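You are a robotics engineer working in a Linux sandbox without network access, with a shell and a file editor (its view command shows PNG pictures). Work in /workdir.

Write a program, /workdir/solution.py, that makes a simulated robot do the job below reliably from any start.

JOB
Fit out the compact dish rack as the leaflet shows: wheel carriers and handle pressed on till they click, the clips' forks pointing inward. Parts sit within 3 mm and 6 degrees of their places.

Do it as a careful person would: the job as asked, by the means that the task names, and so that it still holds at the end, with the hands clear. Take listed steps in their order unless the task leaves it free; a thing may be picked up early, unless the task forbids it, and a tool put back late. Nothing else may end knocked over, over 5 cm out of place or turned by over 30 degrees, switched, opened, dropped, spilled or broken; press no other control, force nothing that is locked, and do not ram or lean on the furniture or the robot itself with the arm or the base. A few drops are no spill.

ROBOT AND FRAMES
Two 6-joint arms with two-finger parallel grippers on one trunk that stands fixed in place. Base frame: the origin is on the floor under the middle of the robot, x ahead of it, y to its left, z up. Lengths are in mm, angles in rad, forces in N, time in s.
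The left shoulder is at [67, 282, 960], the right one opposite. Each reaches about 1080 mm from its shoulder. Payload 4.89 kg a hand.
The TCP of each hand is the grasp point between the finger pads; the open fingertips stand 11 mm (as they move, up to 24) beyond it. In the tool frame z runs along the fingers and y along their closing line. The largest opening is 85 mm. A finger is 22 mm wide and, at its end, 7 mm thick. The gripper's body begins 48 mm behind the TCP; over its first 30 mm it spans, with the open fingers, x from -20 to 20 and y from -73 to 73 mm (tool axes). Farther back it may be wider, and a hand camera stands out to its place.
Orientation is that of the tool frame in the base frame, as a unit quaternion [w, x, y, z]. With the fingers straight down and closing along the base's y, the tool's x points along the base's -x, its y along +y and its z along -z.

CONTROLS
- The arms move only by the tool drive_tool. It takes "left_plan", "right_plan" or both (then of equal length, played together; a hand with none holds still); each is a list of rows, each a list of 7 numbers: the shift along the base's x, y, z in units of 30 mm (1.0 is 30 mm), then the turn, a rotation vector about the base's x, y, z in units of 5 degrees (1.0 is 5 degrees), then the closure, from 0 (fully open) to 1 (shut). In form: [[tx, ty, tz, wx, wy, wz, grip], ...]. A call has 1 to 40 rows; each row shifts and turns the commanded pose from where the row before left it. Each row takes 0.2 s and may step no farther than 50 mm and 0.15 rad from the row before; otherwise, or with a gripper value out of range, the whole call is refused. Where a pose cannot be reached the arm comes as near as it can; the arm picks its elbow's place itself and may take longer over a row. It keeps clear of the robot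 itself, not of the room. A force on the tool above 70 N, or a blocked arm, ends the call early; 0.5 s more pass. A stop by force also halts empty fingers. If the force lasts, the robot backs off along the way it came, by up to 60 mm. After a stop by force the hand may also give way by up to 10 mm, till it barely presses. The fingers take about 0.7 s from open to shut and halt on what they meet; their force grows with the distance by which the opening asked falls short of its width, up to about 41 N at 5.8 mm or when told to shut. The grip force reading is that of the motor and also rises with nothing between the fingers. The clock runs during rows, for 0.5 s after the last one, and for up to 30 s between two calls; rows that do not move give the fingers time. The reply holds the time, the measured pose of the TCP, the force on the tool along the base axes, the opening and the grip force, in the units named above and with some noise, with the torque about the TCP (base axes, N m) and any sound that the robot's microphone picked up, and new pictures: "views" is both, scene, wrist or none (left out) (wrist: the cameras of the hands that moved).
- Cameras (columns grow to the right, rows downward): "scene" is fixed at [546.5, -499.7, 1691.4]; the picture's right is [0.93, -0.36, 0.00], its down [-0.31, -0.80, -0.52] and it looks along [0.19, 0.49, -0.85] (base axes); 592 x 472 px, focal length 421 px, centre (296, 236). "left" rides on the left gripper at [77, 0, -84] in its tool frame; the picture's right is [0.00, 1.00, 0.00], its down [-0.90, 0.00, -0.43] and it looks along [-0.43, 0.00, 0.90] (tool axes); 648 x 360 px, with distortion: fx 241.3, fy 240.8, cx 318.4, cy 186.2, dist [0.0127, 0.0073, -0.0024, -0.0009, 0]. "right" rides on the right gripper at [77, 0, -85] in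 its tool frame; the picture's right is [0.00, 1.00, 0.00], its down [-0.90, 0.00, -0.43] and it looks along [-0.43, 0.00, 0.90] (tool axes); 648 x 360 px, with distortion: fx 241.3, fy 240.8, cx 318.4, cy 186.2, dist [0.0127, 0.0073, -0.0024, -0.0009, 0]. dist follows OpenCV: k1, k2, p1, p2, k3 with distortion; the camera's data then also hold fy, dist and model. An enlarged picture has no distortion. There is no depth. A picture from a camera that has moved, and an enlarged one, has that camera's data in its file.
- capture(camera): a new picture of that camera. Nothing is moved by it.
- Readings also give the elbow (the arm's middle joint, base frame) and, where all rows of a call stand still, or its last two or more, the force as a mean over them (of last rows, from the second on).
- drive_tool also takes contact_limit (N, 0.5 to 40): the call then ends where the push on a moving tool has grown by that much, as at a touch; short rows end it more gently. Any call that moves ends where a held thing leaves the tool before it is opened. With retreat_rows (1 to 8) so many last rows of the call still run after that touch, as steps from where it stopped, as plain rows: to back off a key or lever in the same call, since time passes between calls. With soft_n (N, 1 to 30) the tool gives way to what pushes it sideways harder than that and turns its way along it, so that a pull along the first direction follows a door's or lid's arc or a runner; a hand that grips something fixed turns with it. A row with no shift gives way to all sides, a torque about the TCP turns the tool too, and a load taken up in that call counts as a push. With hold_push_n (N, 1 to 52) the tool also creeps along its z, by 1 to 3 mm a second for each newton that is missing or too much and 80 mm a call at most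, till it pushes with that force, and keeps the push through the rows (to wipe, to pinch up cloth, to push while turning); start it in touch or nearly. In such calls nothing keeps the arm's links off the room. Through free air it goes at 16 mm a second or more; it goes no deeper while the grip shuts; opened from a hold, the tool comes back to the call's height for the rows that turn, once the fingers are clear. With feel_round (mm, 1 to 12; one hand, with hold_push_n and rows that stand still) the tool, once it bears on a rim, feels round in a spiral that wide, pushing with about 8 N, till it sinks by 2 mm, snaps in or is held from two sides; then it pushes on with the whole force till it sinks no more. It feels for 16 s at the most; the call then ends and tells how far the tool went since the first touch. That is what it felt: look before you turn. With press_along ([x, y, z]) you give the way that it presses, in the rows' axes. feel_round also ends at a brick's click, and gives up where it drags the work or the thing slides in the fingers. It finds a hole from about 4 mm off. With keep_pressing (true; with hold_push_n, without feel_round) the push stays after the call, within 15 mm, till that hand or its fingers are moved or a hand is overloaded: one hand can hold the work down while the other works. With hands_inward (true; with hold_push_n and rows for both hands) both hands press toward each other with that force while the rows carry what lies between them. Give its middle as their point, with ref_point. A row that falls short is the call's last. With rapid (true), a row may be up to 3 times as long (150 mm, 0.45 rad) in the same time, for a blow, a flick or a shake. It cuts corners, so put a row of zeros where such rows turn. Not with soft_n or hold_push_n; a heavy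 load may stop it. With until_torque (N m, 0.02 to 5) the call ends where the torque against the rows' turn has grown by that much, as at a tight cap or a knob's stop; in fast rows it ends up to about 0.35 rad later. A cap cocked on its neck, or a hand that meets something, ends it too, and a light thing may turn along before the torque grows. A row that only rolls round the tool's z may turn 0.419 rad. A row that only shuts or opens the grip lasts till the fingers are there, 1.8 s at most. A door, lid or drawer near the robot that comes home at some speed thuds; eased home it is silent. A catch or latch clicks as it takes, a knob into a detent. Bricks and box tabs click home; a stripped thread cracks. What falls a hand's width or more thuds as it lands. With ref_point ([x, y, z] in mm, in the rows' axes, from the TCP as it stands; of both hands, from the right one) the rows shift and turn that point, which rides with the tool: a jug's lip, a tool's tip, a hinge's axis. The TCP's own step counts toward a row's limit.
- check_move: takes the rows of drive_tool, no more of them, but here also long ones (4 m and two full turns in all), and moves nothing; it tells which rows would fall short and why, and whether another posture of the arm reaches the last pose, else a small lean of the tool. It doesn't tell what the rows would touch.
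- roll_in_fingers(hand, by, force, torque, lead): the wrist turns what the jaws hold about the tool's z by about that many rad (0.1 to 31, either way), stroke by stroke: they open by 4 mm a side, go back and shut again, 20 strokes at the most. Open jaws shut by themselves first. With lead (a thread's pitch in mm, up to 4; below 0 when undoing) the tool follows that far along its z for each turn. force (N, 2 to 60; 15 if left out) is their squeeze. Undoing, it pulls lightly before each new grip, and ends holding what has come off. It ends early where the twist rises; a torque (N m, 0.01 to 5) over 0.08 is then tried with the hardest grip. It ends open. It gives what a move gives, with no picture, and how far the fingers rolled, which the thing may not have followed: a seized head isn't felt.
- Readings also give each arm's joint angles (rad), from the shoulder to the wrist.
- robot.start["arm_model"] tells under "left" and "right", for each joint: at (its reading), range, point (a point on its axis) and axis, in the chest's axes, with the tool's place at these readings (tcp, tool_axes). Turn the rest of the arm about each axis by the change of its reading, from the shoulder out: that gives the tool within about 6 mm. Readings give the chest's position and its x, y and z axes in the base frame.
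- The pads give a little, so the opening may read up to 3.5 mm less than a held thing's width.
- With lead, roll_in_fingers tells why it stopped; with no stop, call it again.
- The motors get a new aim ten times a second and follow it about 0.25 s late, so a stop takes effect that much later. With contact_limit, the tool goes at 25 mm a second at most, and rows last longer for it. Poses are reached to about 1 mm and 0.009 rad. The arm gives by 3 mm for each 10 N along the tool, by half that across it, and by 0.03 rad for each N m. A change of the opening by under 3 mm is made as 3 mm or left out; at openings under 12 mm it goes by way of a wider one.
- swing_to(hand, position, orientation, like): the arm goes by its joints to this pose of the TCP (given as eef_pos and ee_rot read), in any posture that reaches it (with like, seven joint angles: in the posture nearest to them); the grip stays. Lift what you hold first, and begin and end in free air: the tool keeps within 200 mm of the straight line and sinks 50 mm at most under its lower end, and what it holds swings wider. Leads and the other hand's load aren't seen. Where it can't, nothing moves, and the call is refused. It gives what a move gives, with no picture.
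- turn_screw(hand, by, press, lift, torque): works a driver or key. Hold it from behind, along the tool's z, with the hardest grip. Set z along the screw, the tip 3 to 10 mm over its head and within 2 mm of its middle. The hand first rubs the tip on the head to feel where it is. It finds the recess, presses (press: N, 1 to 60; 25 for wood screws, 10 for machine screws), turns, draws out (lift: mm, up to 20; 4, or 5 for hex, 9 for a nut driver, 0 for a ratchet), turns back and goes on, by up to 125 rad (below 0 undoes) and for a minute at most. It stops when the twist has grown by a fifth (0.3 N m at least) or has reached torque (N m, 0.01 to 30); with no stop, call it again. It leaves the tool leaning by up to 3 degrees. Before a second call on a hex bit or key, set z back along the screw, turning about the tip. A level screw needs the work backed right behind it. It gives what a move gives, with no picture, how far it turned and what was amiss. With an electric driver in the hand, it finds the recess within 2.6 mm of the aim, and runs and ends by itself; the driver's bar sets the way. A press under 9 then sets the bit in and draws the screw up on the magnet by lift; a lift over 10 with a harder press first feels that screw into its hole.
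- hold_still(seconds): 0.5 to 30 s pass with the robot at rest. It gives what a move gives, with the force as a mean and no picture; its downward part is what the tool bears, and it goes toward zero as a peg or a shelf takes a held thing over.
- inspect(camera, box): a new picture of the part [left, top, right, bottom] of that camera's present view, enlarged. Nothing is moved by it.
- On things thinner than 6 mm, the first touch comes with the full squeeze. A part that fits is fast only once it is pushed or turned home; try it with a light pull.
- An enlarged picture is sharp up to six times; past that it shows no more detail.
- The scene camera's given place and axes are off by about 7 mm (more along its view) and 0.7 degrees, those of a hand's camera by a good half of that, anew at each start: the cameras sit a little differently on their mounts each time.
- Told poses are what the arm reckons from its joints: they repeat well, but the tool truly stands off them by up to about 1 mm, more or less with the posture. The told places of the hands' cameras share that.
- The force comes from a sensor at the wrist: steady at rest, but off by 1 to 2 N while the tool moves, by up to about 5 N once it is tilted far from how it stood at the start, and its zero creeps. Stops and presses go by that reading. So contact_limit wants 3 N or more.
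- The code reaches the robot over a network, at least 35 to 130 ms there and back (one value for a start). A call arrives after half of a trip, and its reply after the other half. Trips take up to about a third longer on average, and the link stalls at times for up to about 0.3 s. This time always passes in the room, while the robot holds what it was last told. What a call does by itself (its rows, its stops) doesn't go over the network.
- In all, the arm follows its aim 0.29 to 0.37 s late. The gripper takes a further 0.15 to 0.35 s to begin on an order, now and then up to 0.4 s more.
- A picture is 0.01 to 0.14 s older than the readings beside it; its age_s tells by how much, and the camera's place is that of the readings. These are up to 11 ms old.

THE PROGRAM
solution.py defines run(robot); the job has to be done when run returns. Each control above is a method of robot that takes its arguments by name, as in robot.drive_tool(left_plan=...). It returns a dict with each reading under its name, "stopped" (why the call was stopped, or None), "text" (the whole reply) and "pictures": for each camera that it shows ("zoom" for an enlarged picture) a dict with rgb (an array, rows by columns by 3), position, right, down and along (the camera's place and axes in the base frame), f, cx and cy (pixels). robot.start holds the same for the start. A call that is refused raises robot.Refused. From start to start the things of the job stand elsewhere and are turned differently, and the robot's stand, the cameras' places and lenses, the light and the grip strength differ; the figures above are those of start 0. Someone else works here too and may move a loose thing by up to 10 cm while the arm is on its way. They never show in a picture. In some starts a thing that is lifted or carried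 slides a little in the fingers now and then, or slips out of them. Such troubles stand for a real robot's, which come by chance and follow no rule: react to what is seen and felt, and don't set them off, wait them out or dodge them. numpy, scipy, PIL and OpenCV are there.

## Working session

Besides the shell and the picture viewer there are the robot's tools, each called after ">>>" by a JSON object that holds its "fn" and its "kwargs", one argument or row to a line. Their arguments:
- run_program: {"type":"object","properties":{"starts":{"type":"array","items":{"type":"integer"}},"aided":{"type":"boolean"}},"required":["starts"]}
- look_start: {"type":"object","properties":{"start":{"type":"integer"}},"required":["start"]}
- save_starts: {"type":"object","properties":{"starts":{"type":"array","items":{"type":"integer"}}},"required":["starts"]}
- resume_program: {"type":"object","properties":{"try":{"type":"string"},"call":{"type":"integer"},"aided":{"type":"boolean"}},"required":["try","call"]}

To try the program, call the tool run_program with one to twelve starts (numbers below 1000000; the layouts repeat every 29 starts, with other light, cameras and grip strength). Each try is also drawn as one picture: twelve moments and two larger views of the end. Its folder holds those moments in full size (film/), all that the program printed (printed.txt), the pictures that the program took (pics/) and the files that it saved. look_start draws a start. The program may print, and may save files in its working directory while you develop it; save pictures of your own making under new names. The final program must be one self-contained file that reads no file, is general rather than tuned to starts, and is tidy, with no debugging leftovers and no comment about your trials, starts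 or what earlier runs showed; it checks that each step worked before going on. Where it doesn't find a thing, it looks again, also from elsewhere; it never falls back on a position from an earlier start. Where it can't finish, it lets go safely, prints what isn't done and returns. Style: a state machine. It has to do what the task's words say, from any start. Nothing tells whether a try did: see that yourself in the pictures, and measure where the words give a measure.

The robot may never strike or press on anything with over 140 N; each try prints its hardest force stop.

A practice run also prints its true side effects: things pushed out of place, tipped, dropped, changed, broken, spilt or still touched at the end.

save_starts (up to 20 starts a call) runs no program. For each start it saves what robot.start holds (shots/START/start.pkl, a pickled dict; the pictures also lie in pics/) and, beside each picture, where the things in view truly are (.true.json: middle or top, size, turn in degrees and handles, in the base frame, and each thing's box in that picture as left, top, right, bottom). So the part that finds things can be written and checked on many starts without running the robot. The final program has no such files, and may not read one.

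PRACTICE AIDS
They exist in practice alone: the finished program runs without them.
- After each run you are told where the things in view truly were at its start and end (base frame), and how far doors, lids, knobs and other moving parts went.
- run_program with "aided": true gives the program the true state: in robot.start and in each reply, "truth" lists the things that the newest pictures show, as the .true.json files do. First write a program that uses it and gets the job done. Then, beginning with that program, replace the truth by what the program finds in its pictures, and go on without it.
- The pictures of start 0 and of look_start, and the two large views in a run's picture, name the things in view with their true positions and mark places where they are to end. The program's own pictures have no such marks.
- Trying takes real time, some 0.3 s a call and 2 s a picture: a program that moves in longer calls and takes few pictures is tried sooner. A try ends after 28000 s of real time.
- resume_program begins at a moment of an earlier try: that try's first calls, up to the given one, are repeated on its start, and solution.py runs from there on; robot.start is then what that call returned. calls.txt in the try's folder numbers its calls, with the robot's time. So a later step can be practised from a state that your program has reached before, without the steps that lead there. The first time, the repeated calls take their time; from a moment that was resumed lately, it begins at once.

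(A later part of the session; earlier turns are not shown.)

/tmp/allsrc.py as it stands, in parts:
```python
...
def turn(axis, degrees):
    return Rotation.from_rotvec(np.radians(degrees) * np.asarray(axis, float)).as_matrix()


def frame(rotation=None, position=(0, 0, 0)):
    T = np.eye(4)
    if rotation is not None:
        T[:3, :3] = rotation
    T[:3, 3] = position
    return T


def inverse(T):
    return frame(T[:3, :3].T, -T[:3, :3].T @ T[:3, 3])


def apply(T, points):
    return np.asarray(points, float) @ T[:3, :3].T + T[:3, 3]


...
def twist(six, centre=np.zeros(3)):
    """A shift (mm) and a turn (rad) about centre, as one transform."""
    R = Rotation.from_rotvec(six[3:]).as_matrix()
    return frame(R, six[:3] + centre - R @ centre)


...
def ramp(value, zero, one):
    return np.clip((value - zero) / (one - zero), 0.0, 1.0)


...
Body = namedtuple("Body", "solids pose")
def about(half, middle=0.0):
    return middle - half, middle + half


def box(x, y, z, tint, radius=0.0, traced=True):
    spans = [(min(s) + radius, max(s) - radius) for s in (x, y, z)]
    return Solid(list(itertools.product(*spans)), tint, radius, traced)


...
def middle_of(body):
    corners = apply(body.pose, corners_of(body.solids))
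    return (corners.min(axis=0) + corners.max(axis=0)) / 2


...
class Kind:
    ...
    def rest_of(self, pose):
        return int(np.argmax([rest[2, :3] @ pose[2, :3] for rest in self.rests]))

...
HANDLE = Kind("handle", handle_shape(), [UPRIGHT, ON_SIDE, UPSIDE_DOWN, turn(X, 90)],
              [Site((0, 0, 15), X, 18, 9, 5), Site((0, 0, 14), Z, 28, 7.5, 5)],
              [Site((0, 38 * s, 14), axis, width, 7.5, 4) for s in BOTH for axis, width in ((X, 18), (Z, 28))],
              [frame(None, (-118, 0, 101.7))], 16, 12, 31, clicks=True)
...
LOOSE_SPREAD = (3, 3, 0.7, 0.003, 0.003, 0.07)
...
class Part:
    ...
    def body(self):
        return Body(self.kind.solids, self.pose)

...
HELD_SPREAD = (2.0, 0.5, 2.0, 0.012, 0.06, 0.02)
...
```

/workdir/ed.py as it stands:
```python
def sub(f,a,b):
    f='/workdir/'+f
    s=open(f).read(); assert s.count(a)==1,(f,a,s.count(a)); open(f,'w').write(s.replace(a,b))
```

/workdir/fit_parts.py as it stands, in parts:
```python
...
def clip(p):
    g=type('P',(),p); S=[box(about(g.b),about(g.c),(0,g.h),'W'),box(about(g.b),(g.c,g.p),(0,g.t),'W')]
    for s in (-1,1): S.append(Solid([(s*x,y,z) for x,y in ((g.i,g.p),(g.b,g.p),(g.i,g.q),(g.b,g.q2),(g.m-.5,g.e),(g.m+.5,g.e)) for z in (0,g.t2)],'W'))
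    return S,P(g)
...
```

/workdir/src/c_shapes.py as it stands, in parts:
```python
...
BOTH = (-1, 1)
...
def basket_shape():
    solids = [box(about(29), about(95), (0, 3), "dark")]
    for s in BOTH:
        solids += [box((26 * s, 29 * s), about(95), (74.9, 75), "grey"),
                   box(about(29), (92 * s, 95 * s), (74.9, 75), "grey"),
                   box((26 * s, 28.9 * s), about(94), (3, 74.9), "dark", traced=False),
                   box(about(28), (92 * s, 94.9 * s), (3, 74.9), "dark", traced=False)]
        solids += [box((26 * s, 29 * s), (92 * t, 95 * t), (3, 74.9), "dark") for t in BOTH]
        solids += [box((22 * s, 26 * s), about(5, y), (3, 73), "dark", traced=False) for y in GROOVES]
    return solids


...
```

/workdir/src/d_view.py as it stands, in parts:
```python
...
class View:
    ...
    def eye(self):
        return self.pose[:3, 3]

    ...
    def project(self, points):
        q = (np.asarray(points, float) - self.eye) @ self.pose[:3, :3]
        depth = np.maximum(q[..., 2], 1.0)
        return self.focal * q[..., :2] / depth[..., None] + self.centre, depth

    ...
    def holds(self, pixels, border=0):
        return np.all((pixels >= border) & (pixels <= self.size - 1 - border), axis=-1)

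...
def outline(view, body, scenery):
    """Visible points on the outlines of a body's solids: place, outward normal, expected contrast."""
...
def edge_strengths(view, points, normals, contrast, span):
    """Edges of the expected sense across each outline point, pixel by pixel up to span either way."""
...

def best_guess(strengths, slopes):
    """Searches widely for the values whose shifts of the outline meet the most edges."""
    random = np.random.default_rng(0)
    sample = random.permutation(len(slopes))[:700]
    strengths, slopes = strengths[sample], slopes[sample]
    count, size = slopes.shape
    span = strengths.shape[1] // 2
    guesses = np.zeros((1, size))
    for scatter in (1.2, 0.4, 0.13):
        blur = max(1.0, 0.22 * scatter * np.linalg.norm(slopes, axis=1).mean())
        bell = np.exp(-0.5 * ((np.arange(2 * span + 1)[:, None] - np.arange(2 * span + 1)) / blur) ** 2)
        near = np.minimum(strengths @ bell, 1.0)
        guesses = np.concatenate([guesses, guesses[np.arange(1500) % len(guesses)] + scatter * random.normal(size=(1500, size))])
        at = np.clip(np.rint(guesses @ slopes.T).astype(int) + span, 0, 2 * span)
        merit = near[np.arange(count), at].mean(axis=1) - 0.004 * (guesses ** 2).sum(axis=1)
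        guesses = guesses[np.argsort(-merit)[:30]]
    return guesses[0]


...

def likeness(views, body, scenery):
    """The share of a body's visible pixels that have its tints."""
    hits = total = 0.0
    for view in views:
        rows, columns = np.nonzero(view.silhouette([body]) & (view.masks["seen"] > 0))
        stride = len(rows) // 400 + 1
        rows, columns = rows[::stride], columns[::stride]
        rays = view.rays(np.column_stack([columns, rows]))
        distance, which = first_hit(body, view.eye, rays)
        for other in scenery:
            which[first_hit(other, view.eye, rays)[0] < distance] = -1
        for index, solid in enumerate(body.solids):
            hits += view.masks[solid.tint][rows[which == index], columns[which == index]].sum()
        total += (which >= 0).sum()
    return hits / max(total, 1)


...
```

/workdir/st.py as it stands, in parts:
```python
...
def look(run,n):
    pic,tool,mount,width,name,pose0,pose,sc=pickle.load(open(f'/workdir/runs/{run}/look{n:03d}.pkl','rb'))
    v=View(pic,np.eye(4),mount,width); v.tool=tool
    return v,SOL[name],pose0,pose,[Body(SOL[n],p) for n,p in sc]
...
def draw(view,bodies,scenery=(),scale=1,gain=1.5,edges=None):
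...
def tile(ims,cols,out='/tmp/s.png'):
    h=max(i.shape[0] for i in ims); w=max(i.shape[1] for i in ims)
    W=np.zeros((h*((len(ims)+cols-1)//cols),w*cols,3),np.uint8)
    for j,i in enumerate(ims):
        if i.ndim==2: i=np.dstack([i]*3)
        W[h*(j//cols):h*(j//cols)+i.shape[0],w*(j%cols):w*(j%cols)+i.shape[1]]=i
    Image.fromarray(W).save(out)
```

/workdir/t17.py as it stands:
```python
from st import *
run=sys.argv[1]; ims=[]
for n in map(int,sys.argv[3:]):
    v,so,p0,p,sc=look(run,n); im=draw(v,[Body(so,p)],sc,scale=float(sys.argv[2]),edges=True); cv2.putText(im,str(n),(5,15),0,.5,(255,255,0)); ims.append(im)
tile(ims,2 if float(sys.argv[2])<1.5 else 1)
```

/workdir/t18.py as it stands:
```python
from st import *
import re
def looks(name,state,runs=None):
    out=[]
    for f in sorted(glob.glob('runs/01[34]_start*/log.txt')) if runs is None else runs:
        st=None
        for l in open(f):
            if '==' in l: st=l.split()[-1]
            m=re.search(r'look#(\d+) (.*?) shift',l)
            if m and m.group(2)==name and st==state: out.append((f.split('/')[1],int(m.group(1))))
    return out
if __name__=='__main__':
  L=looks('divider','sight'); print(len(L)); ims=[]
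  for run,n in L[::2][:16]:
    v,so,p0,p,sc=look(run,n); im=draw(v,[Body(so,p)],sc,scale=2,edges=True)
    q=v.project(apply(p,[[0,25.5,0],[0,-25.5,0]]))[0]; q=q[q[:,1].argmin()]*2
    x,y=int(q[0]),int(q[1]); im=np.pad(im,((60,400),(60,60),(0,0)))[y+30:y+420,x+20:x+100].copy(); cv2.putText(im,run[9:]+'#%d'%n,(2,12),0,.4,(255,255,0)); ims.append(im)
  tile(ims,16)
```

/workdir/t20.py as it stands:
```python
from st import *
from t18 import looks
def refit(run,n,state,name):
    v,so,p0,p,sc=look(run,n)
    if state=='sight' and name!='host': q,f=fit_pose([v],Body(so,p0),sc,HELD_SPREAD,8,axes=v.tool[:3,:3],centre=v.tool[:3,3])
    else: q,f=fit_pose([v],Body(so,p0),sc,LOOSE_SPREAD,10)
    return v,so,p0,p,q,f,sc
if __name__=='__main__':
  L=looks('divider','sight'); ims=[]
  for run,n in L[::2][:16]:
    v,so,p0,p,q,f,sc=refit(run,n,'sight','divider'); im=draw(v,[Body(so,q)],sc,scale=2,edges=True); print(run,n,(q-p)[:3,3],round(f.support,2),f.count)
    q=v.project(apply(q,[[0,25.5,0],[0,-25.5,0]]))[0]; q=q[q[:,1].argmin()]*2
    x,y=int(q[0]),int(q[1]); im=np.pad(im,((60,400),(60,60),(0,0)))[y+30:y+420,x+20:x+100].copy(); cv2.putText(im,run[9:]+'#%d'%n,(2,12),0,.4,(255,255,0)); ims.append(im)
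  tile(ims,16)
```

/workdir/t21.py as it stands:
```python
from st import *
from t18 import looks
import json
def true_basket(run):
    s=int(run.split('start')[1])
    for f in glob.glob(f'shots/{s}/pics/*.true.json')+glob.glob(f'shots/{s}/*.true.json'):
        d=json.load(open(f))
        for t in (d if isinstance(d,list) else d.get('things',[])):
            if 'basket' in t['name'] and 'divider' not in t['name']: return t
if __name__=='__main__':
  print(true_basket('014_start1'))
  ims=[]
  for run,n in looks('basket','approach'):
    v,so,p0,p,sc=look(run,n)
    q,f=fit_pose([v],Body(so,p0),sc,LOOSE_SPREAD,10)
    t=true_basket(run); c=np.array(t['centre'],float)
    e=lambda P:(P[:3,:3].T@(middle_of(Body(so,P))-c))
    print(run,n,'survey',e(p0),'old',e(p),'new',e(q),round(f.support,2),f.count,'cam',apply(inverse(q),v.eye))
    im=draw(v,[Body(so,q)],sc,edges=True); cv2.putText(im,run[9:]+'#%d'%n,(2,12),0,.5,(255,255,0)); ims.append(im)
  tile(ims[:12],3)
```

View /tmp/s.png

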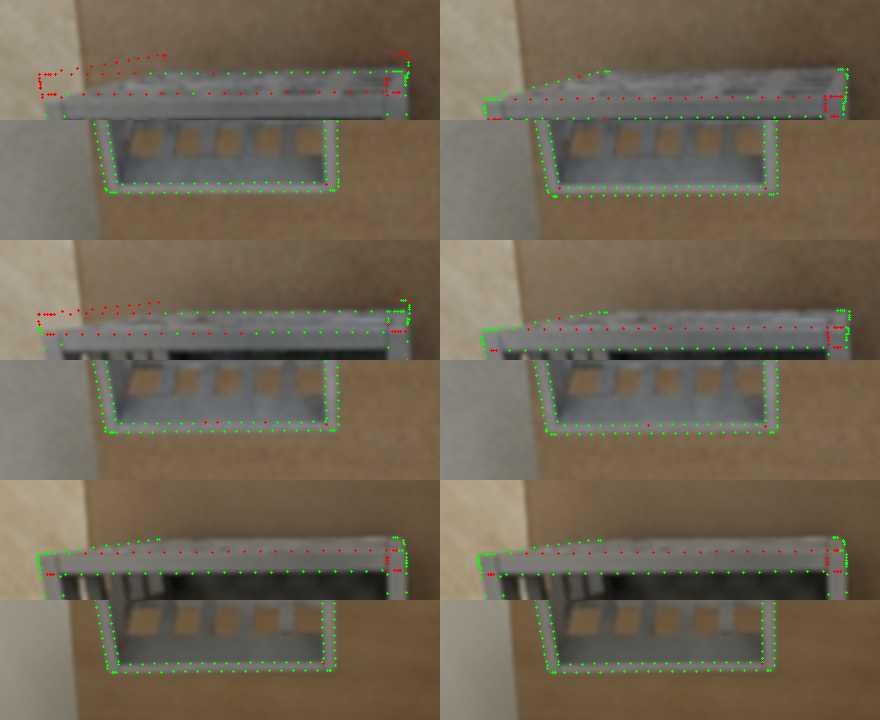

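```bash
cd /workdir && export OMP_NUM_THREADS=1 && python3 - <<'EOF'
s=open('src/d_view.py').read()
a=s.index('def best_guess('); b=s.index('def likeness(')
new='''def best_guesses(strengths, slopes, count):
    """Searches widely for a few unlike sets of values whose shifts of the outline meet the most edges."""
    random = np.random.default_rng(0)
    sample = random.permutation(len(slopes))[:700]
    strengths, slopes = strengths[sample], slopes[sample]
    span, size = strengths.shape[1] // 2, slopes.shape[1]
    guesses = np.zeros((1, size))
    for scatter, kept in ((1.4, 30), (0.4, 30), (0.13, count)):
        blur = max(1.0, 0.22 * scatter * np.linalg.norm(slopes, axis=1).mean())
        bell = np.exp(-0.5 * ((np.arange(2 * span + 1)[:, None] - np.arange(2 * span + 1)) / blur) ** 2)
        near = np.minimum(strengths @ bell, 1.0)
        guesses = np.concatenate([guesses, guesses[np.arange(1500) % len(guesses)] + scatter * random.normal(size=(1500, size))])
        shifts = guesses @ slopes.T
        at = np.clip(np.rint(shifts).astype(int) + span, 0, 2 * span)
        merit = near[np.arange(len(slopes)), at].mean(axis=1) - 0.003 * (guesses ** 2).sum(axis=1)
        left, best = np.argsort(-merit)[:300], []
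        while len(left) and len(best) < kept:
            best.append(left[0])
            left = left[np.abs(shifts[left] - shifts[left[0]]).max(axis=1) > 3.0 * (count > 1)]
        guesses = guesses[best]
    return guesses


Term = namedtuple("Term", "view solids pose_of scenery")
Edges = namedtuple("Edges", "places strengths slopes noise")
Fit = namedtuple("Fit", "values support count")


def edges_near(terms, values, spread, reach):
    """The edges within so many mm of the outline points, and how those points move with the values."""
    traces = []
    for view, solids, pose_of, scenery in terms:
        points, normals, contrast = outline(view, Body(solids, pose_of(values)), scenery)
        if len(points):
            traces.append((view, pose_of, points, normals, contrast, view.focal / view.project(points)[1]))
    if not traces:
        return None
    scale = np.concatenate([trace[-1] for trace in traces])
    span = int(np.clip(reach * np.quantile(scale, 0.8) + 3, 4, 110))
    rows = []
    for view, pose_of, points, normals, contrast, _ in traces:
        across, places, strengths = edge_strengths(view, points, normals, contrast, span)
        local = apply(inverse(pose_of(values)), points)
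        moved = np.array([view.project(apply(pose_of(values + nudge), local))[0] for nudge in [0, *np.diag(1e-3 * spread)]])
        rows.append((places, strengths, 1e3 * ((moved[1:] - moved[0]) * across).sum(axis=2).T))
    return Edges(*map(np.concatenate, zip(*rows)), 0.7 + 0.25 * scale)


def pulled(edges, values, spread, step, slacks):
    """The fit after the outline has been drawn onto the nearest edges, beginning with this step."""
    if edges is None:
        return Fit(values, 0.0, 0)
    places, strengths, slopes, noise = edges
    index = np.arange(len(noise))
    for slack in slacks:
        merit = strengths / (1 + ((places - (slopes @ step)[:, None]) / (slack * noise)[:, None]) ** 2) ** 2
        best = merit.argmax(axis=1)
        weight = merit[index, best] / noise ** 2 / 4
        normal = slopes.T @ (slopes * weight[:, None]) + np.eye(len(spread))
        step = np.linalg.solve(normal, slopes.T @ (weight * places[index, best]) - values / spread)
    on_edge = np.abs(places[index, best] - slopes @ step) < 1.3 * noise
    return Fit(values + step * spread, float(np.mean(on_edge * ramp(strengths[index, best], 0.05, 0.3))), len(noise))


def fit_outlines(terms, spread, search=0.0, rivals=1):
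    """Finds the values that best lay each term's solids, at pose_of(values), on its picture's edges.

    The values are expected within spread of zero; the outline may start up to search mm off.
    Support is the share of the outline that has an edge on it in the end.
    """
    spread = np.asarray(spread, float)
    zero, loose, tight = 0 * spread, (2.5, 1.7, 1.2, 1.0), (1.2, 1.0, 1.0)
    edges = edges_near(terms, zero, spread, search) if search else None
    fits = []
    for guess in [zero] if edges is None else best_guesses(edges.strengths, edges.slopes, rivals):
        fit = pulled(edges, zero, spread, guess, loose if rivals == 1 else tight)
        for reach, slacks in ((3.0, loose if rivals == 1 else tight), (1.5, tight)):
            fit = pulled(edges_near(terms, fit.values, spread, reach), fit.values, spread, zero, slacks)
        fits.append(fit)
    return max(fits, key=lambda fit: fit.support - 0.003 * np.sum((fit.values / spread) ** 2))


def fit_pose(views, body, scenery, spread, search=0.0, rivals=1, axes=np.eye(3), centre=None):
    """Refines a body's pose; spread holds its likely shifts and turns along the given axes."""
    centre = middle_of(body) if centre is None else centre
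    views = [v for v in views if len(views) == 1 or v.holds(v.project(centre)[0], -v.size[1] / 2)]

    def pose_of(values):
        return twist(np.r_[axes @ values[:3], axes @ values[3:]], centre) @ body.pose

    fit = fit_outlines([Term(v, body.solids, pose_of, [v.fingers, *scenery]) for v in views], spread, search, rivals)
    return pose_of(fit.values), fit


'''
open('src/d_view.py','w').write(s[:a]+new+s[b:])
from ed import sub
sub('src/c_shapes.py','''                   box((26 * s, 28.9 * s), about(94), (3, 74.9), "dark", traced=False),
                   box(about(28), (92 * s, 94.9 * s), (3, 74.9), "dark", traced=False)]
        solids += [box((26 * s, 29 * s), (92 * t, 95 * t), (3, 74.9), "dark") for t in BOTH]
''','''                   box((26 * s, 29 * s), about(95), (0, 74), "dark"),
                   box(about(29), (92 * s, 95 * s), (0, 74), "dark")]
''')
sub('src/c_shapes.py','solids = [box(about(29), about(95), (0, 3), "dark")]','solids = [box(about(28), about(94), (0, 3), "dark", traced=False)]')
sub('src/c_shapes.py','(74.9, 75), "grey"),\n                   box(about(29), (92 * s, 95 * s), (74.9, 75), "grey")','(74.9, 75), "grey"),\n                   box(about(29), (92 * s, 95 * s), (74.9, 75), "grey")')
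s=open('src/c_shapes.py').read().replace('(0, 74), "dark")','(0, 74.9), "dark")'); open('src/c_shapes.py','w').write(s)
EOF
sed -i 's/LOOSE_SPREAD,10)/LOOSE_SPREAD,10,5)/' t21.py t20.py; sed -i 's/HELD_SPREAD,8,/HELD_SPREAD,10,6,/' t20.py; time python3 t21.py; cp /tmp/s.png /tmp/s1.png; time python3 t20.py
```

```text
{'name': 'narrow cutlery basket', 'centre': [917.0, -392.0, 777.0], 'size': [58.0, 190.0, 75.0], 'yaw': -85.0, 'tilt': 0, 'foot_top_z': [740.0, 815.0], 'box': [380, 268, 471, 365]}
013_start0 46 survey [0.28 2.93 3.58] old [0.51 2.75 3.42] new [0.65 0.49 1.41] 0.97 566 cam [ 25.92  60.95 230.05]
014_start1 44 survey [0.65 0.12 1.8 ] old [-5.38 -1.51  2.02] new [-6.25  0.5   1.92] 0.09 533 cam [ 32.12  98.6  215.35]
014_start1 45 survey [-37.9  -55.32   1.82] old [-38.23 -56.98   0.8 ] new [-38.25 -57.17   0.37] 0.91 563 cam [ 27.   100.55 216.66]
014_start10 42 survey [0.14 1.62 2.96] old [0.23 0.6  3.07] new [0.47 1.62 1.1 ] 0.94 537 cam [ 30.98  54.   226.09]
014_start11 42 survey [0.59 1.31 3.24] old [-0.17  3.63  3.54] new [-0.02  0.96  1.18] 0.99 547 cam [ 26.37  55.72 216.13]
014_start12 44 survey [0.08 0.11 3.33] old [-0.35  2.74  3.17] new [-0.22  0.12  0.67] 0.99 548 cam [ 28.5   57.6  228.53]
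014_start3 44 survey [-0.01 -0.23  2.55] old [-0.12 -0.37  2.65] new [-0.02 -0.34  0.35] 0.95 528 cam [ 28.54  95.11 221.56]
014_start4 44 survey [0.55 0.67 2.9 ] old [-0.44  3.23  2.8 ] new [-0.28  1.1   0.69] 0.97 547 cam [ 26.69  59.39 228.74]
014_start5 47 survey [1.31 1.56 3.62] old [0.82 5.69 3.01] new [0.97 3.87 1.17] 0.89 533 cam [ 30.21  54.45 224.63]
014_start5 48 survey [0.82 5.69 3.01] old [0.77 5.3  2.67] new [1.   2.85 0.45] 0.93 467 cam [ 29.11  59.08 224.8 ]
014_start5 56 survey [0.75 5.14 1.64] old [1.07 0.32 1.24] new [ 1.04  0.3  -0.56] 0.91 542 cam [ 30.42 107.57 223.81]
014_start5 57 survey [1.07 0.32 1.24] old [0.95 0.73 0.93] new [ 0.92  0.77 -0.65] 0.9 543 cam [ 30.   102.49 223.73]
014_start7 48 survey [ 2.09 -0.6   2.07] old [0.32 2.57 2.02] new [ 0.49  0.14 -0.14] 0.98 547 cam [ 26.04  53.11 215.43]
014_start7 49 survey [ 4.1  -7.88  2.46] old [ 1.8  -4.78  2.25] new [ 1.99 -3.94 -0.02] 0.97 544 cam [ 25.64  49.8  215.45]
013_start0 51 [ 0.   -0.11 -0.17] 0.69 51
013_start0 59 [ 0.02 -1.81 -0.38] 0.73 45
014_start1 54 [ 0.03 -0.28 -0.54] 1.0 44
014_start10 47 [-0.   -0.27 -0.4 ] 1.0 37
014_start10 53 [-0.01 -0.04  0.04] 0.9 40
014_start10 57 [12.24 -0.7   1.46] 0.73 37
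014_start10 66 [-0.01 -0.01 -0.  ] 0.93 15
014_start11 53 [ 0.01 -0.45  0.35] 0.85 44
014_start12 49 [ 0.   -0.24 -0.63] 0.95 43
014_start12 57 [-0.01 -0.17 -0.16] 0.98 42
014_start3 53 [ 0.04  0.33 -0.94] 0.95 42
014_start4 51 [ 0.06 -2.37 -0.02] 0.97 37
014_start4 59 [-0.01 -3.36  0.07] 0.97 37
014_start5 62 [ 0.08  4.33 -0.83] 0.96 49
014_start5 66 [0.09 7.73 0.89] 0.93 48
014_start5 70 [ 0.01  1.04 -1.92] 1.0 60
real	0m6.630s
user	0m5.156s
sys	0m0.207s

real	0m2.612s
user	0m2.424s
sys	0m0.088s
```

View /tmp/s.png

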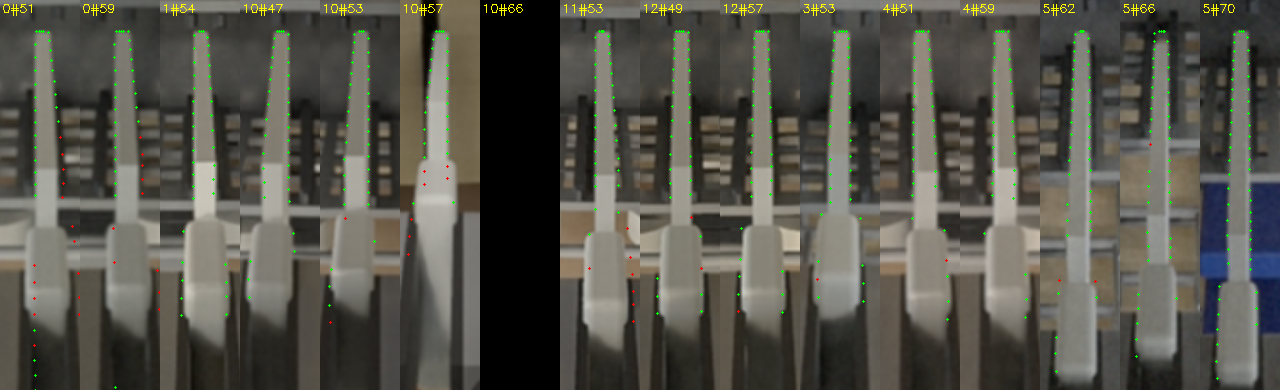

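```bash
cd /workdir && export OMP_NUM_THREADS=1 && grep -v "fitted\|==" runs/014_start10/log.txt | sed -n '/^\[357\] MOVE/,$p' | cut -c1-200 | head -40; echo; grep -v "fitted" runs/014_start6/log.txt | cut -c1-220 | tail -22;  grep -v "fitted" runs/014_start7/log.txt | grep -A12 "MOVE basket" | cut -c1-220 | head -16; python3 t17.py 014_start10 1 62 63
```

```text
[357] MOVE divider right r1(794,-350) > r1(713,-261) w32 tilt 1/1 cost 16.4
[360]     look#62 divider shift [ 0.07  0.81 -0.79] rot [-0.    0.   -0.25] support 0.94 n 117
[365]     down off [ 0.52 -0.11  0.02] 0.4deg F [0.2 0.3 1.7] w 41.6  
[366]     shut off [ 0.72 -0.01  2.52] 0.2deg F [-0.1  0.6  6.1] w 0.0  
[366] TROUBLE the fingers missed the divider
[392] stock {} [('divi', 1, 793.0, -351.0, 0.8), ('hand', 0, 637.0, 335.0, 0.72), ('clip', 0, 744.0, -353.0, 0.58), ('clip', 0, 656.0, -399.0, 0.56)]
[392] MOVE divider right r1(793,-350) > r1(713,-261) w32 tilt 1/1 cost 16.4
[394]     look#63 divider shift [-0.35  1.63 -0.84] rot [ 0.03 -0.   -0.09] support 0.91 n 103
[397]     down off [0.11 0.05 0.36] 0.3deg F [ 0.  -1.1  1.7] w 42.5  
[398]     shut off [0.31 0.15 2.36] 0.3deg F [-0.1 -0.3  5.5] w 0.0  
[398] TROUBLE the fingers missed the divider
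[424] stock {} [('divi', 1, 793.0, -351.0, 0.77), ('hand', 0, 636.0, 335.0, 0.71), ('clip', 0, 744.0, -352.0, 0.54), ('clip', 0, 656.0, -399.0, 0.54)]
[424] MOVE divider right r1(792,-351) > r1(673,-257) w32 tilt 14/14 cost 17.0
[426]     look#64 divider shift [ 0.51  1.42 -0.63] rot [ 0.    0.   -0.12] support 0.89 n 113
[431]     down off [-0.24  0.38  0.21] 0.1deg F [-1.2 -0.2  1.4] w 42.5  
[432]     shut off [0.36 0.28 0.91] 0.3deg F [-0.4 -0.1  4.2] w 0.0  
[432] TROUBLE the fingers missed the divider
[458] stock {} [('hand', 0, 637.0, 335.0, 0.7), ('divi', 1, 773.0, -292.0, 0.69), ('clip', 0, 744.0, -352.0, 0.58), ('clip', 0, 655.0, -399.0, 0.57)]
[458] MOVE divider right r1(773,-292) > r1(718,-295) w32 tilt 46/46 cost 20.2
[460]     look#65 divider shift [-0.57  0.73 -0.62] rot [-0.   -0.   -0.48] support 0.77 n 96
[463]     down off [-0.02  0.12 -0.19] 0.2deg F [-0.1 -0.4  1.4] w 42.0  
[464]     shut off [-0.02  0.12  0.01] 0.4deg F [ 0.  -0.5  1.5] w 31.9  
[467]     look#66 divider shift [ 1.3  -0.11 -0.64] rot [-0.05 -0.9   0.25] support 1.00 n 14
[471]     set off [ 0.61  0.32 -1.11] 0.5deg F [-0.1  2.3 -0.5] w 31.9 stopped in row 2 (right hand): the force on the tool changed by as much as was asked; the commanded pose now lies on the row's li
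[473] MOVE divider left r1(719,-295) > S2 w32 tilt 44/45 cost 10.0
[477]     look#67 divider shift [-1.64 -0.89 -0.55] rot [0.   0.   0.24] support 0.89 n 110
[482]     down off [-0.61  0.18 -0.71] 0.3deg F [1.3 2.1 1.1] w 42.0  
[483]     shut off [-0.61  0.28 -0.51] 0.3deg F [1.  1.1 1.5] w 31.9  
[485] TROUBLE the left hand didn't get where it should: stopped in row 4 (left hand): the held thing left the tool; the commanded pose is now the measured one
[511] stock {} [('hand', 0, 637.0, 335.0, 0.74), ('divi', 1, 706.0, -270.0, 0.63), ('clip', 0, 656.0, -399.0, 0.57), ('clip', 0, 744.0, -352.0, 0.56)]
[511] MOVE divider left r1(706,-269) > S2 w32 tilt 44/45 cost 10.0
[515]     look#68 divider shift [-0.53 -1.53 -0.79] rot [-0.    0.02 -0.13] support 0.89 n 110
[518]     down off [-0.56  0.34  0.36] 0.3deg F [1.3 1.5 0.7] w 42.0  
[519]     shut off [-0.46  0.34  0.46] 0.3deg F [1.8 1.3 0.8] w 31.9  
[521] TROUBLE the left hand didn't get where it should: stopped in row 31 (left hand): the held thing left the tool; the commanded pose is now the measured one
[546] stock {'divider': 1} [('hand', 0, 636.0, 335.0, 0.72), ('clip', 0, 656.0, -399.0, 0.59), ('clip', 0, 744.0, -352.0, 0.58)]
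[568] stock {'divider': 1} [('clip', 0, 656.0, -398.0, 0.69), ('clip', 0, 745.0, -352.0, 0.6), ('hand', 0, 636.0, 335.0, 0.56)]
[574] TROUBLE the left hand didn't get where it should: None
[580] TROUBLE the left hand didn't get where it should: None
[586] TROUBLE the left hand didn't get where it should: None

[0] == survey
[24] calibrated left [775.4   46.06 740.71] 0.8025188205676582 [ 1.92  0.73 -0.7 ]
[24] calibrated right [775.3   44.04 740.59] 0.8529262705091959 [1.05 2.65 3.34]
[24] stock {} [('divi', 0, 875.0, -232.0, 0.81), ('clip', 0, 623.0, -369.0, 0.78), ('tine', 0, 873.0, 371.0, 0.77), ('tine', 0, 801.0, 384.0, 0.75), ('tine', 0, 987.0, 332.0, 0.74), ('divi', 0, 877.0, -191.0, 0.74), ('ti
[24] == choose
[24] MOVE wheel carrier right r0(754,-216) > S0 w36 tilt 0/0 cost 1.5
[24] == approach
[26]     look#0 wheel carrier shift [-0.11 -0.45 -0.29] rot [-0.01 -0.07  0.13] support 0.93 n 197
[26] == grasp
[30]     down off [-0.33 -0.   -0.32] 0.2deg F [-0.3  0.2  0.5] w 45.9  
[31]     shut off [-0.43 -0.   -0.22] 0.2deg F [-0.4  0.   0.2] w 35.9  
[32] TROUBLE the right hand was stopped as it rose
[33] == recover
[35] == survey
[272] MOVE basket right r0(883,-397) > S0 w3 tilt 0/0 cost 0.3
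[272] == approach
[276]     look#48 basket shift [-2.92 -2.17 -0.05] rot [0.   0.02 0.06] support 0.69 n 316
[276] == grasp
[279]     down off [ 0.36 -0.05 -0.33] 0.3deg F [0.4 0.2 0.9] w 15.0  
[280]     shut off [ 0.36 -0.15 -0.23] 0.3deg F [ 1.  -0.5  0.3] w 2.8  
[281] == carry
[282]     HEARD thud stopped in row 8 (right hand): the held thing left the tool; the commanded pose is now the measured one
[282] TROUBLE the right hand didn't get where it should: stopped in row 8 (right hand): the held thing left the tool; the commanded pose is now the measured one
[283] == recover
[285] == survey
[309] stock {} [('divi', 0, 875.0, -232.0, 0.78), ('divi', 0, 875.0, -272.0, 0.72), ('divi', 0, 874.0, -310.0, 0.72), ('clip', 0, 661.0, -292.0, 0.65), ('bask', 0, 890.0, -395.0, 0.64), ('clip', 0, 667.0, -425.0, 0.46), 
[309] == choose
[309] MOVE basket right r0(890,-395) > S0 w3 tilt 0/0 cost 0.3
[309] == approach
[311]     look#49 basket shift [-2.83 -2.63 -0.22] rot [ 0.    0.02 -0.47] support 0.67 n 314
```

View /tmp/s.png

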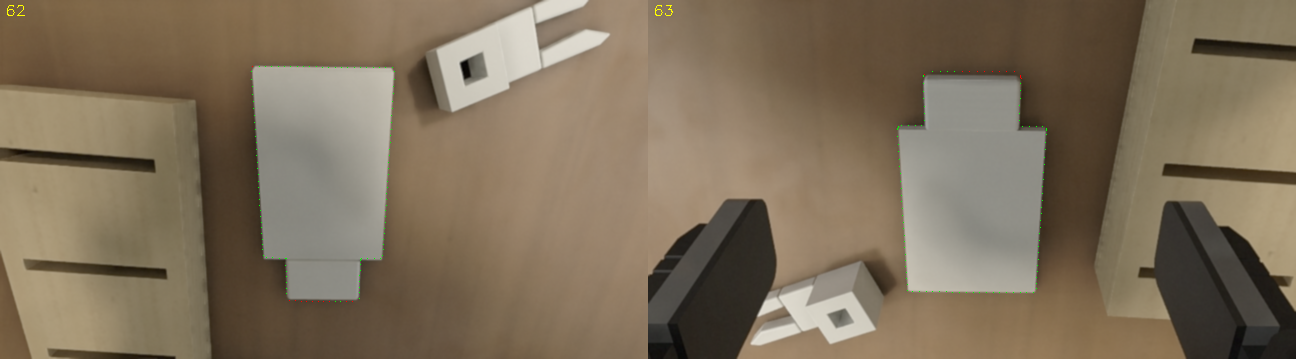

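```bash
cd /workdir && export OMP_NUM_THREADS=1 && python3 - <<'EOF'
from ed import sub
sub('src/d_view.py','def likeness(views','''def mark_evidence(views, body, marks, scenery):
    """How much the views speak for the body's last few solids being where its pose puts them."""
    rest = Body(body.solids[:-marks], body.pose)
    fit = fit_pose(views, Body(body.solids[-marks:], body.pose), [rest, *scenery], (0.7, 0.7, 0.7, 1e-3, 1e-3, 1e-3))[1]
    return (fit.support - 0.4) * fit.count


def likeness(views''')
EOF
cat > t23.py <<'EOF'
from st import *
from t18 import looks
FLIP=frame(turn(Y,180),(0,0,28))
ims=[]
for state_ in ('approach','sight','verify'):
  for run,n in looks('handle',state_):
    v,so,p0,p,sc=look(run,n)
    if state_=='sight': q,f=fit_pose([v],Body(so,p0),sc,HELD_SPREAD,10,5,axes=v.tool[:3,:3],centre=v.tool[:3,3])
    else: q,f=fit_pose([v],Body(so,p0),sc,LOOSE_SPREAD,10,5)
    e=[mark_evidence([v],Body(so,T),1,sc) for T in (q,q@FLIP)]
    print(state_,run,n,'rest',HANDLE.rest_of(q),round(f.support,2),f.count,np.array(e))
    if state_!='verify':
        im=draw(v,[Body(so,q if e[0]>=e[1] else q@FLIP)],sc,edges=True); im=cv2.resize(im,None,fx=.6,fy=.6,interpolation=cv2.INTER_AREA); cv2.putText(im,run[9:]+'#%d'%n,(2,12),0,.5,(255,255,0)); ims.append(im)
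tile(ims[:25],5)
EOF
python3 t23.py
```

```text
approach 013_start0 71 rest 0 0.94 104 [ -0.  -18.4]
approach 014_start1 71 rest 0 0.95 108 [ -0.   -17.96]
approach 014_start11 68 rest 0 0.98 108 [ -0. -18.]
approach 014_start12 68 rest 1 0.73 174 [-0. -0.]
approach 014_start12 70 rest 3 0.98 61 [-0.  -5.2]
approach 014_start3 68 rest 1 0.26 168 [ 1.6 -0. ]
approach 014_start3 69 rest 1 0.93 153 [-0. -0.]
approach 014_start3 71 rest 3 0.89 61 [-0.  -1.6]
approach 014_start3 79 rest 3 0.96 89 [-0.  23.4]
approach 014_start3 87 rest 3 0.93 61 [-0.   1.4]
approach 014_start3 95 rest 3 0.96 89 [-0.    9.27]
approach 014_start3 103 rest 3 0.93 54 [-0.   3.2]
approach 014_start3 105 rest 0 0.98 107 [-0.  26.6]
approach 014_start3 113 rest 0 1.0 107 [-0.  26.6]
approach 014_start3 121 rest 0 0.99 99 [-0.  23.6]
approach 014_start3 129 rest 0 1.0 97 [-0.  29.4]
approach 014_start3 137 rest 0 1.0 97 [-0.  11.4]
approach 014_start4 74 rest 1 0.68 249 [12.6 12.6]
approach 014_start4 76 rest 5 0.82 95 [ -0.  -19.6]
approach 014_start7 73 rest 1 0.66 250 [12.6 12.6]
approach 014_start7 74 rest 1 0.53 250 [12.6 12.6]
approach 014_start7 75 rest 1 0.53 250 [12.6 12.6]
approach 014_start7 76 rest 1 0.53 250 [12.6 12.6]
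approach 014_start7 77 rest 1 0.54 249 [12.6 12.6]
approach 014_start7 78 rest 1 0.54 250 [12.6 12.6]
approach 014_start7 79 rest 1 0.54 250 [12.6 12.6]
approach 014_start7 80 rest 1 0.53 250 [12.6 12.6]
approach 014_start7 81 rest 1 0.52 250 [12.  12.6]
approach 014_start7 82 rest 1 0.76 162 [-0. -0.]
approach 014_start7 83 rest 1 0.72 159 [ 8.6 -0. ]
approach 014_start7 85 rest 3 0.89 62 [-0.   2.4]
approach 014_start7 93 rest 3 1.0 94 [-0.   29.33]
sight 013_start0 72 rest 0 0.94 73 [ -0.   -15.22]
sight 014_start1 72 rest 0 0.98 62 [ -0.   -14.21]
sight 014_start11 69 rest 0 0.84 62 [ -0.  -15.4]
sight 014_start12 69 rest 3 0.78 73 [-0. -0.]
sight 014_start12 71 rest 0 0.88 59 [-0.  -8.8]
sight 014_start3 70 rest 3 0.64 74 [-0. -0.]
sight 014_start3 72 rest 0 0.8 59 [-0.   8.2]
sight 014_start3 74 rest 0 0.8 57 [-0.  10.2]
sight 014_start3 76 rest 0 0.86 58 [-0.   9.6]
sight 014_start3 78 rest 3 0.96 56 [-0.    5.47]
sight 014_start3 80 rest 0 0.82 57 [-0.  18.6]
sight 014_start3 82 rest 0 0.76 57 [-0.  15.6]
sight 014_start3 84 rest 0 0.9 51 [-0.  20.6]
sight 014_start3 86 rest 3 0.96 51 [-0.    9.81]
sight 014_start3 88 rest 0 0.88 49 [-0.  -0.4]
sight 014_start3 90 rest 0 0.98 49 [-0.  6.]
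sight 014_start3 92 rest 0 0.94 49 [-0.    6.29]
sight 014_start3 94 rest 3 0.97 55 [-0.    5.94]
sight 014_start3 96 rest 0 1.0 53 [-0.  18.6]
sight 014_start3 98 rest 0 1.0 52 [-0.  13.6]
sight 014_start3 100 rest 0 1.0 52 [-0.  13.6]
sight 014_start3 102 rest 3 0.96 49 [-0.    5.83]
sight 014_start3 104 rest 0 0.84 56 [-0.  -2.2]
sight 014_start3 106 rest 0 0.87 70 [-0.  15.6]
sight 014_start3 108 rest 0 0.93 68 [-0.  18.2]
sight 014_start3 110 rest 0 0.94 68 [-0.   17.68]
sight 014_start3 112 rest 0 0.94 67 [-0.   14.52]
sight 014_start3 114 rest 0 0.98 61 [-0.  10.2]
sight 014_start3 116 rest 0 0.94 62 [-0.  12.6]
sight 014_start3 118 rest 0 0.98 59 [-0.  16.6]
sight 014_start3 120 rest 0 0.96 67 [-0.  14.6]
sight 014_start3 122 rest 0 0.98 63 [-0.   13.71]
sight 014_start3 124 rest 0 0.95 61 [-0.  11.2]
sight 014_start3 126 rest 0 0.91 64 [-0.  10.2]
sight 014_start3 128 rest 0 0.95 64 [-0.  14.4]
sight 014_start3 130 rest 0 0.81 56 [-0.  16.2]
sight 014_start3 132 rest 0 0.95 56 [-0.  16.8]
sight 014_start3 134 rest 0 0.91 57 [-0.  22.8]
sight 014_start3 136 rest 0 0.98 56 [-0.   13.98]
sight 014_start4 75 rest 5 0.7 193 [-0.   2.4]
sight 014_start4 77 rest 0 1.0 53 [ -0.  -16.3]
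sight 014_start7 84 rest 3 0.66 74 [-0. -0.]
sight 014_start7 86 rest 0 0.75 57 [-0.   4.2]
sight 014_start7 88 rest 0 0.89 55 [-0.   8.2]
sight 014_start7 90 rest 0 0.91 56 [-0.   9.6]
sight 014_start7 92 rest 3 0.91 56 [-0.   9.6]
sight 014_start7 94 rest 0 0.98 52 [-0.  24.6]
verify 013_start0 74 rest 0 0.91 106 [ -0. -18.]
verify 014_start1 74 rest 0 0.92 106 [ -0.  -17.6]
verify 014_start11 71 rest 0 0.98 106 [ -0. -18.]
verify 014_start12 73 rest 0 0.98 92 [ -0.  -13.2]
verify 014_start4 79 rest 0 0.99 101 [ -0. -20.]
```

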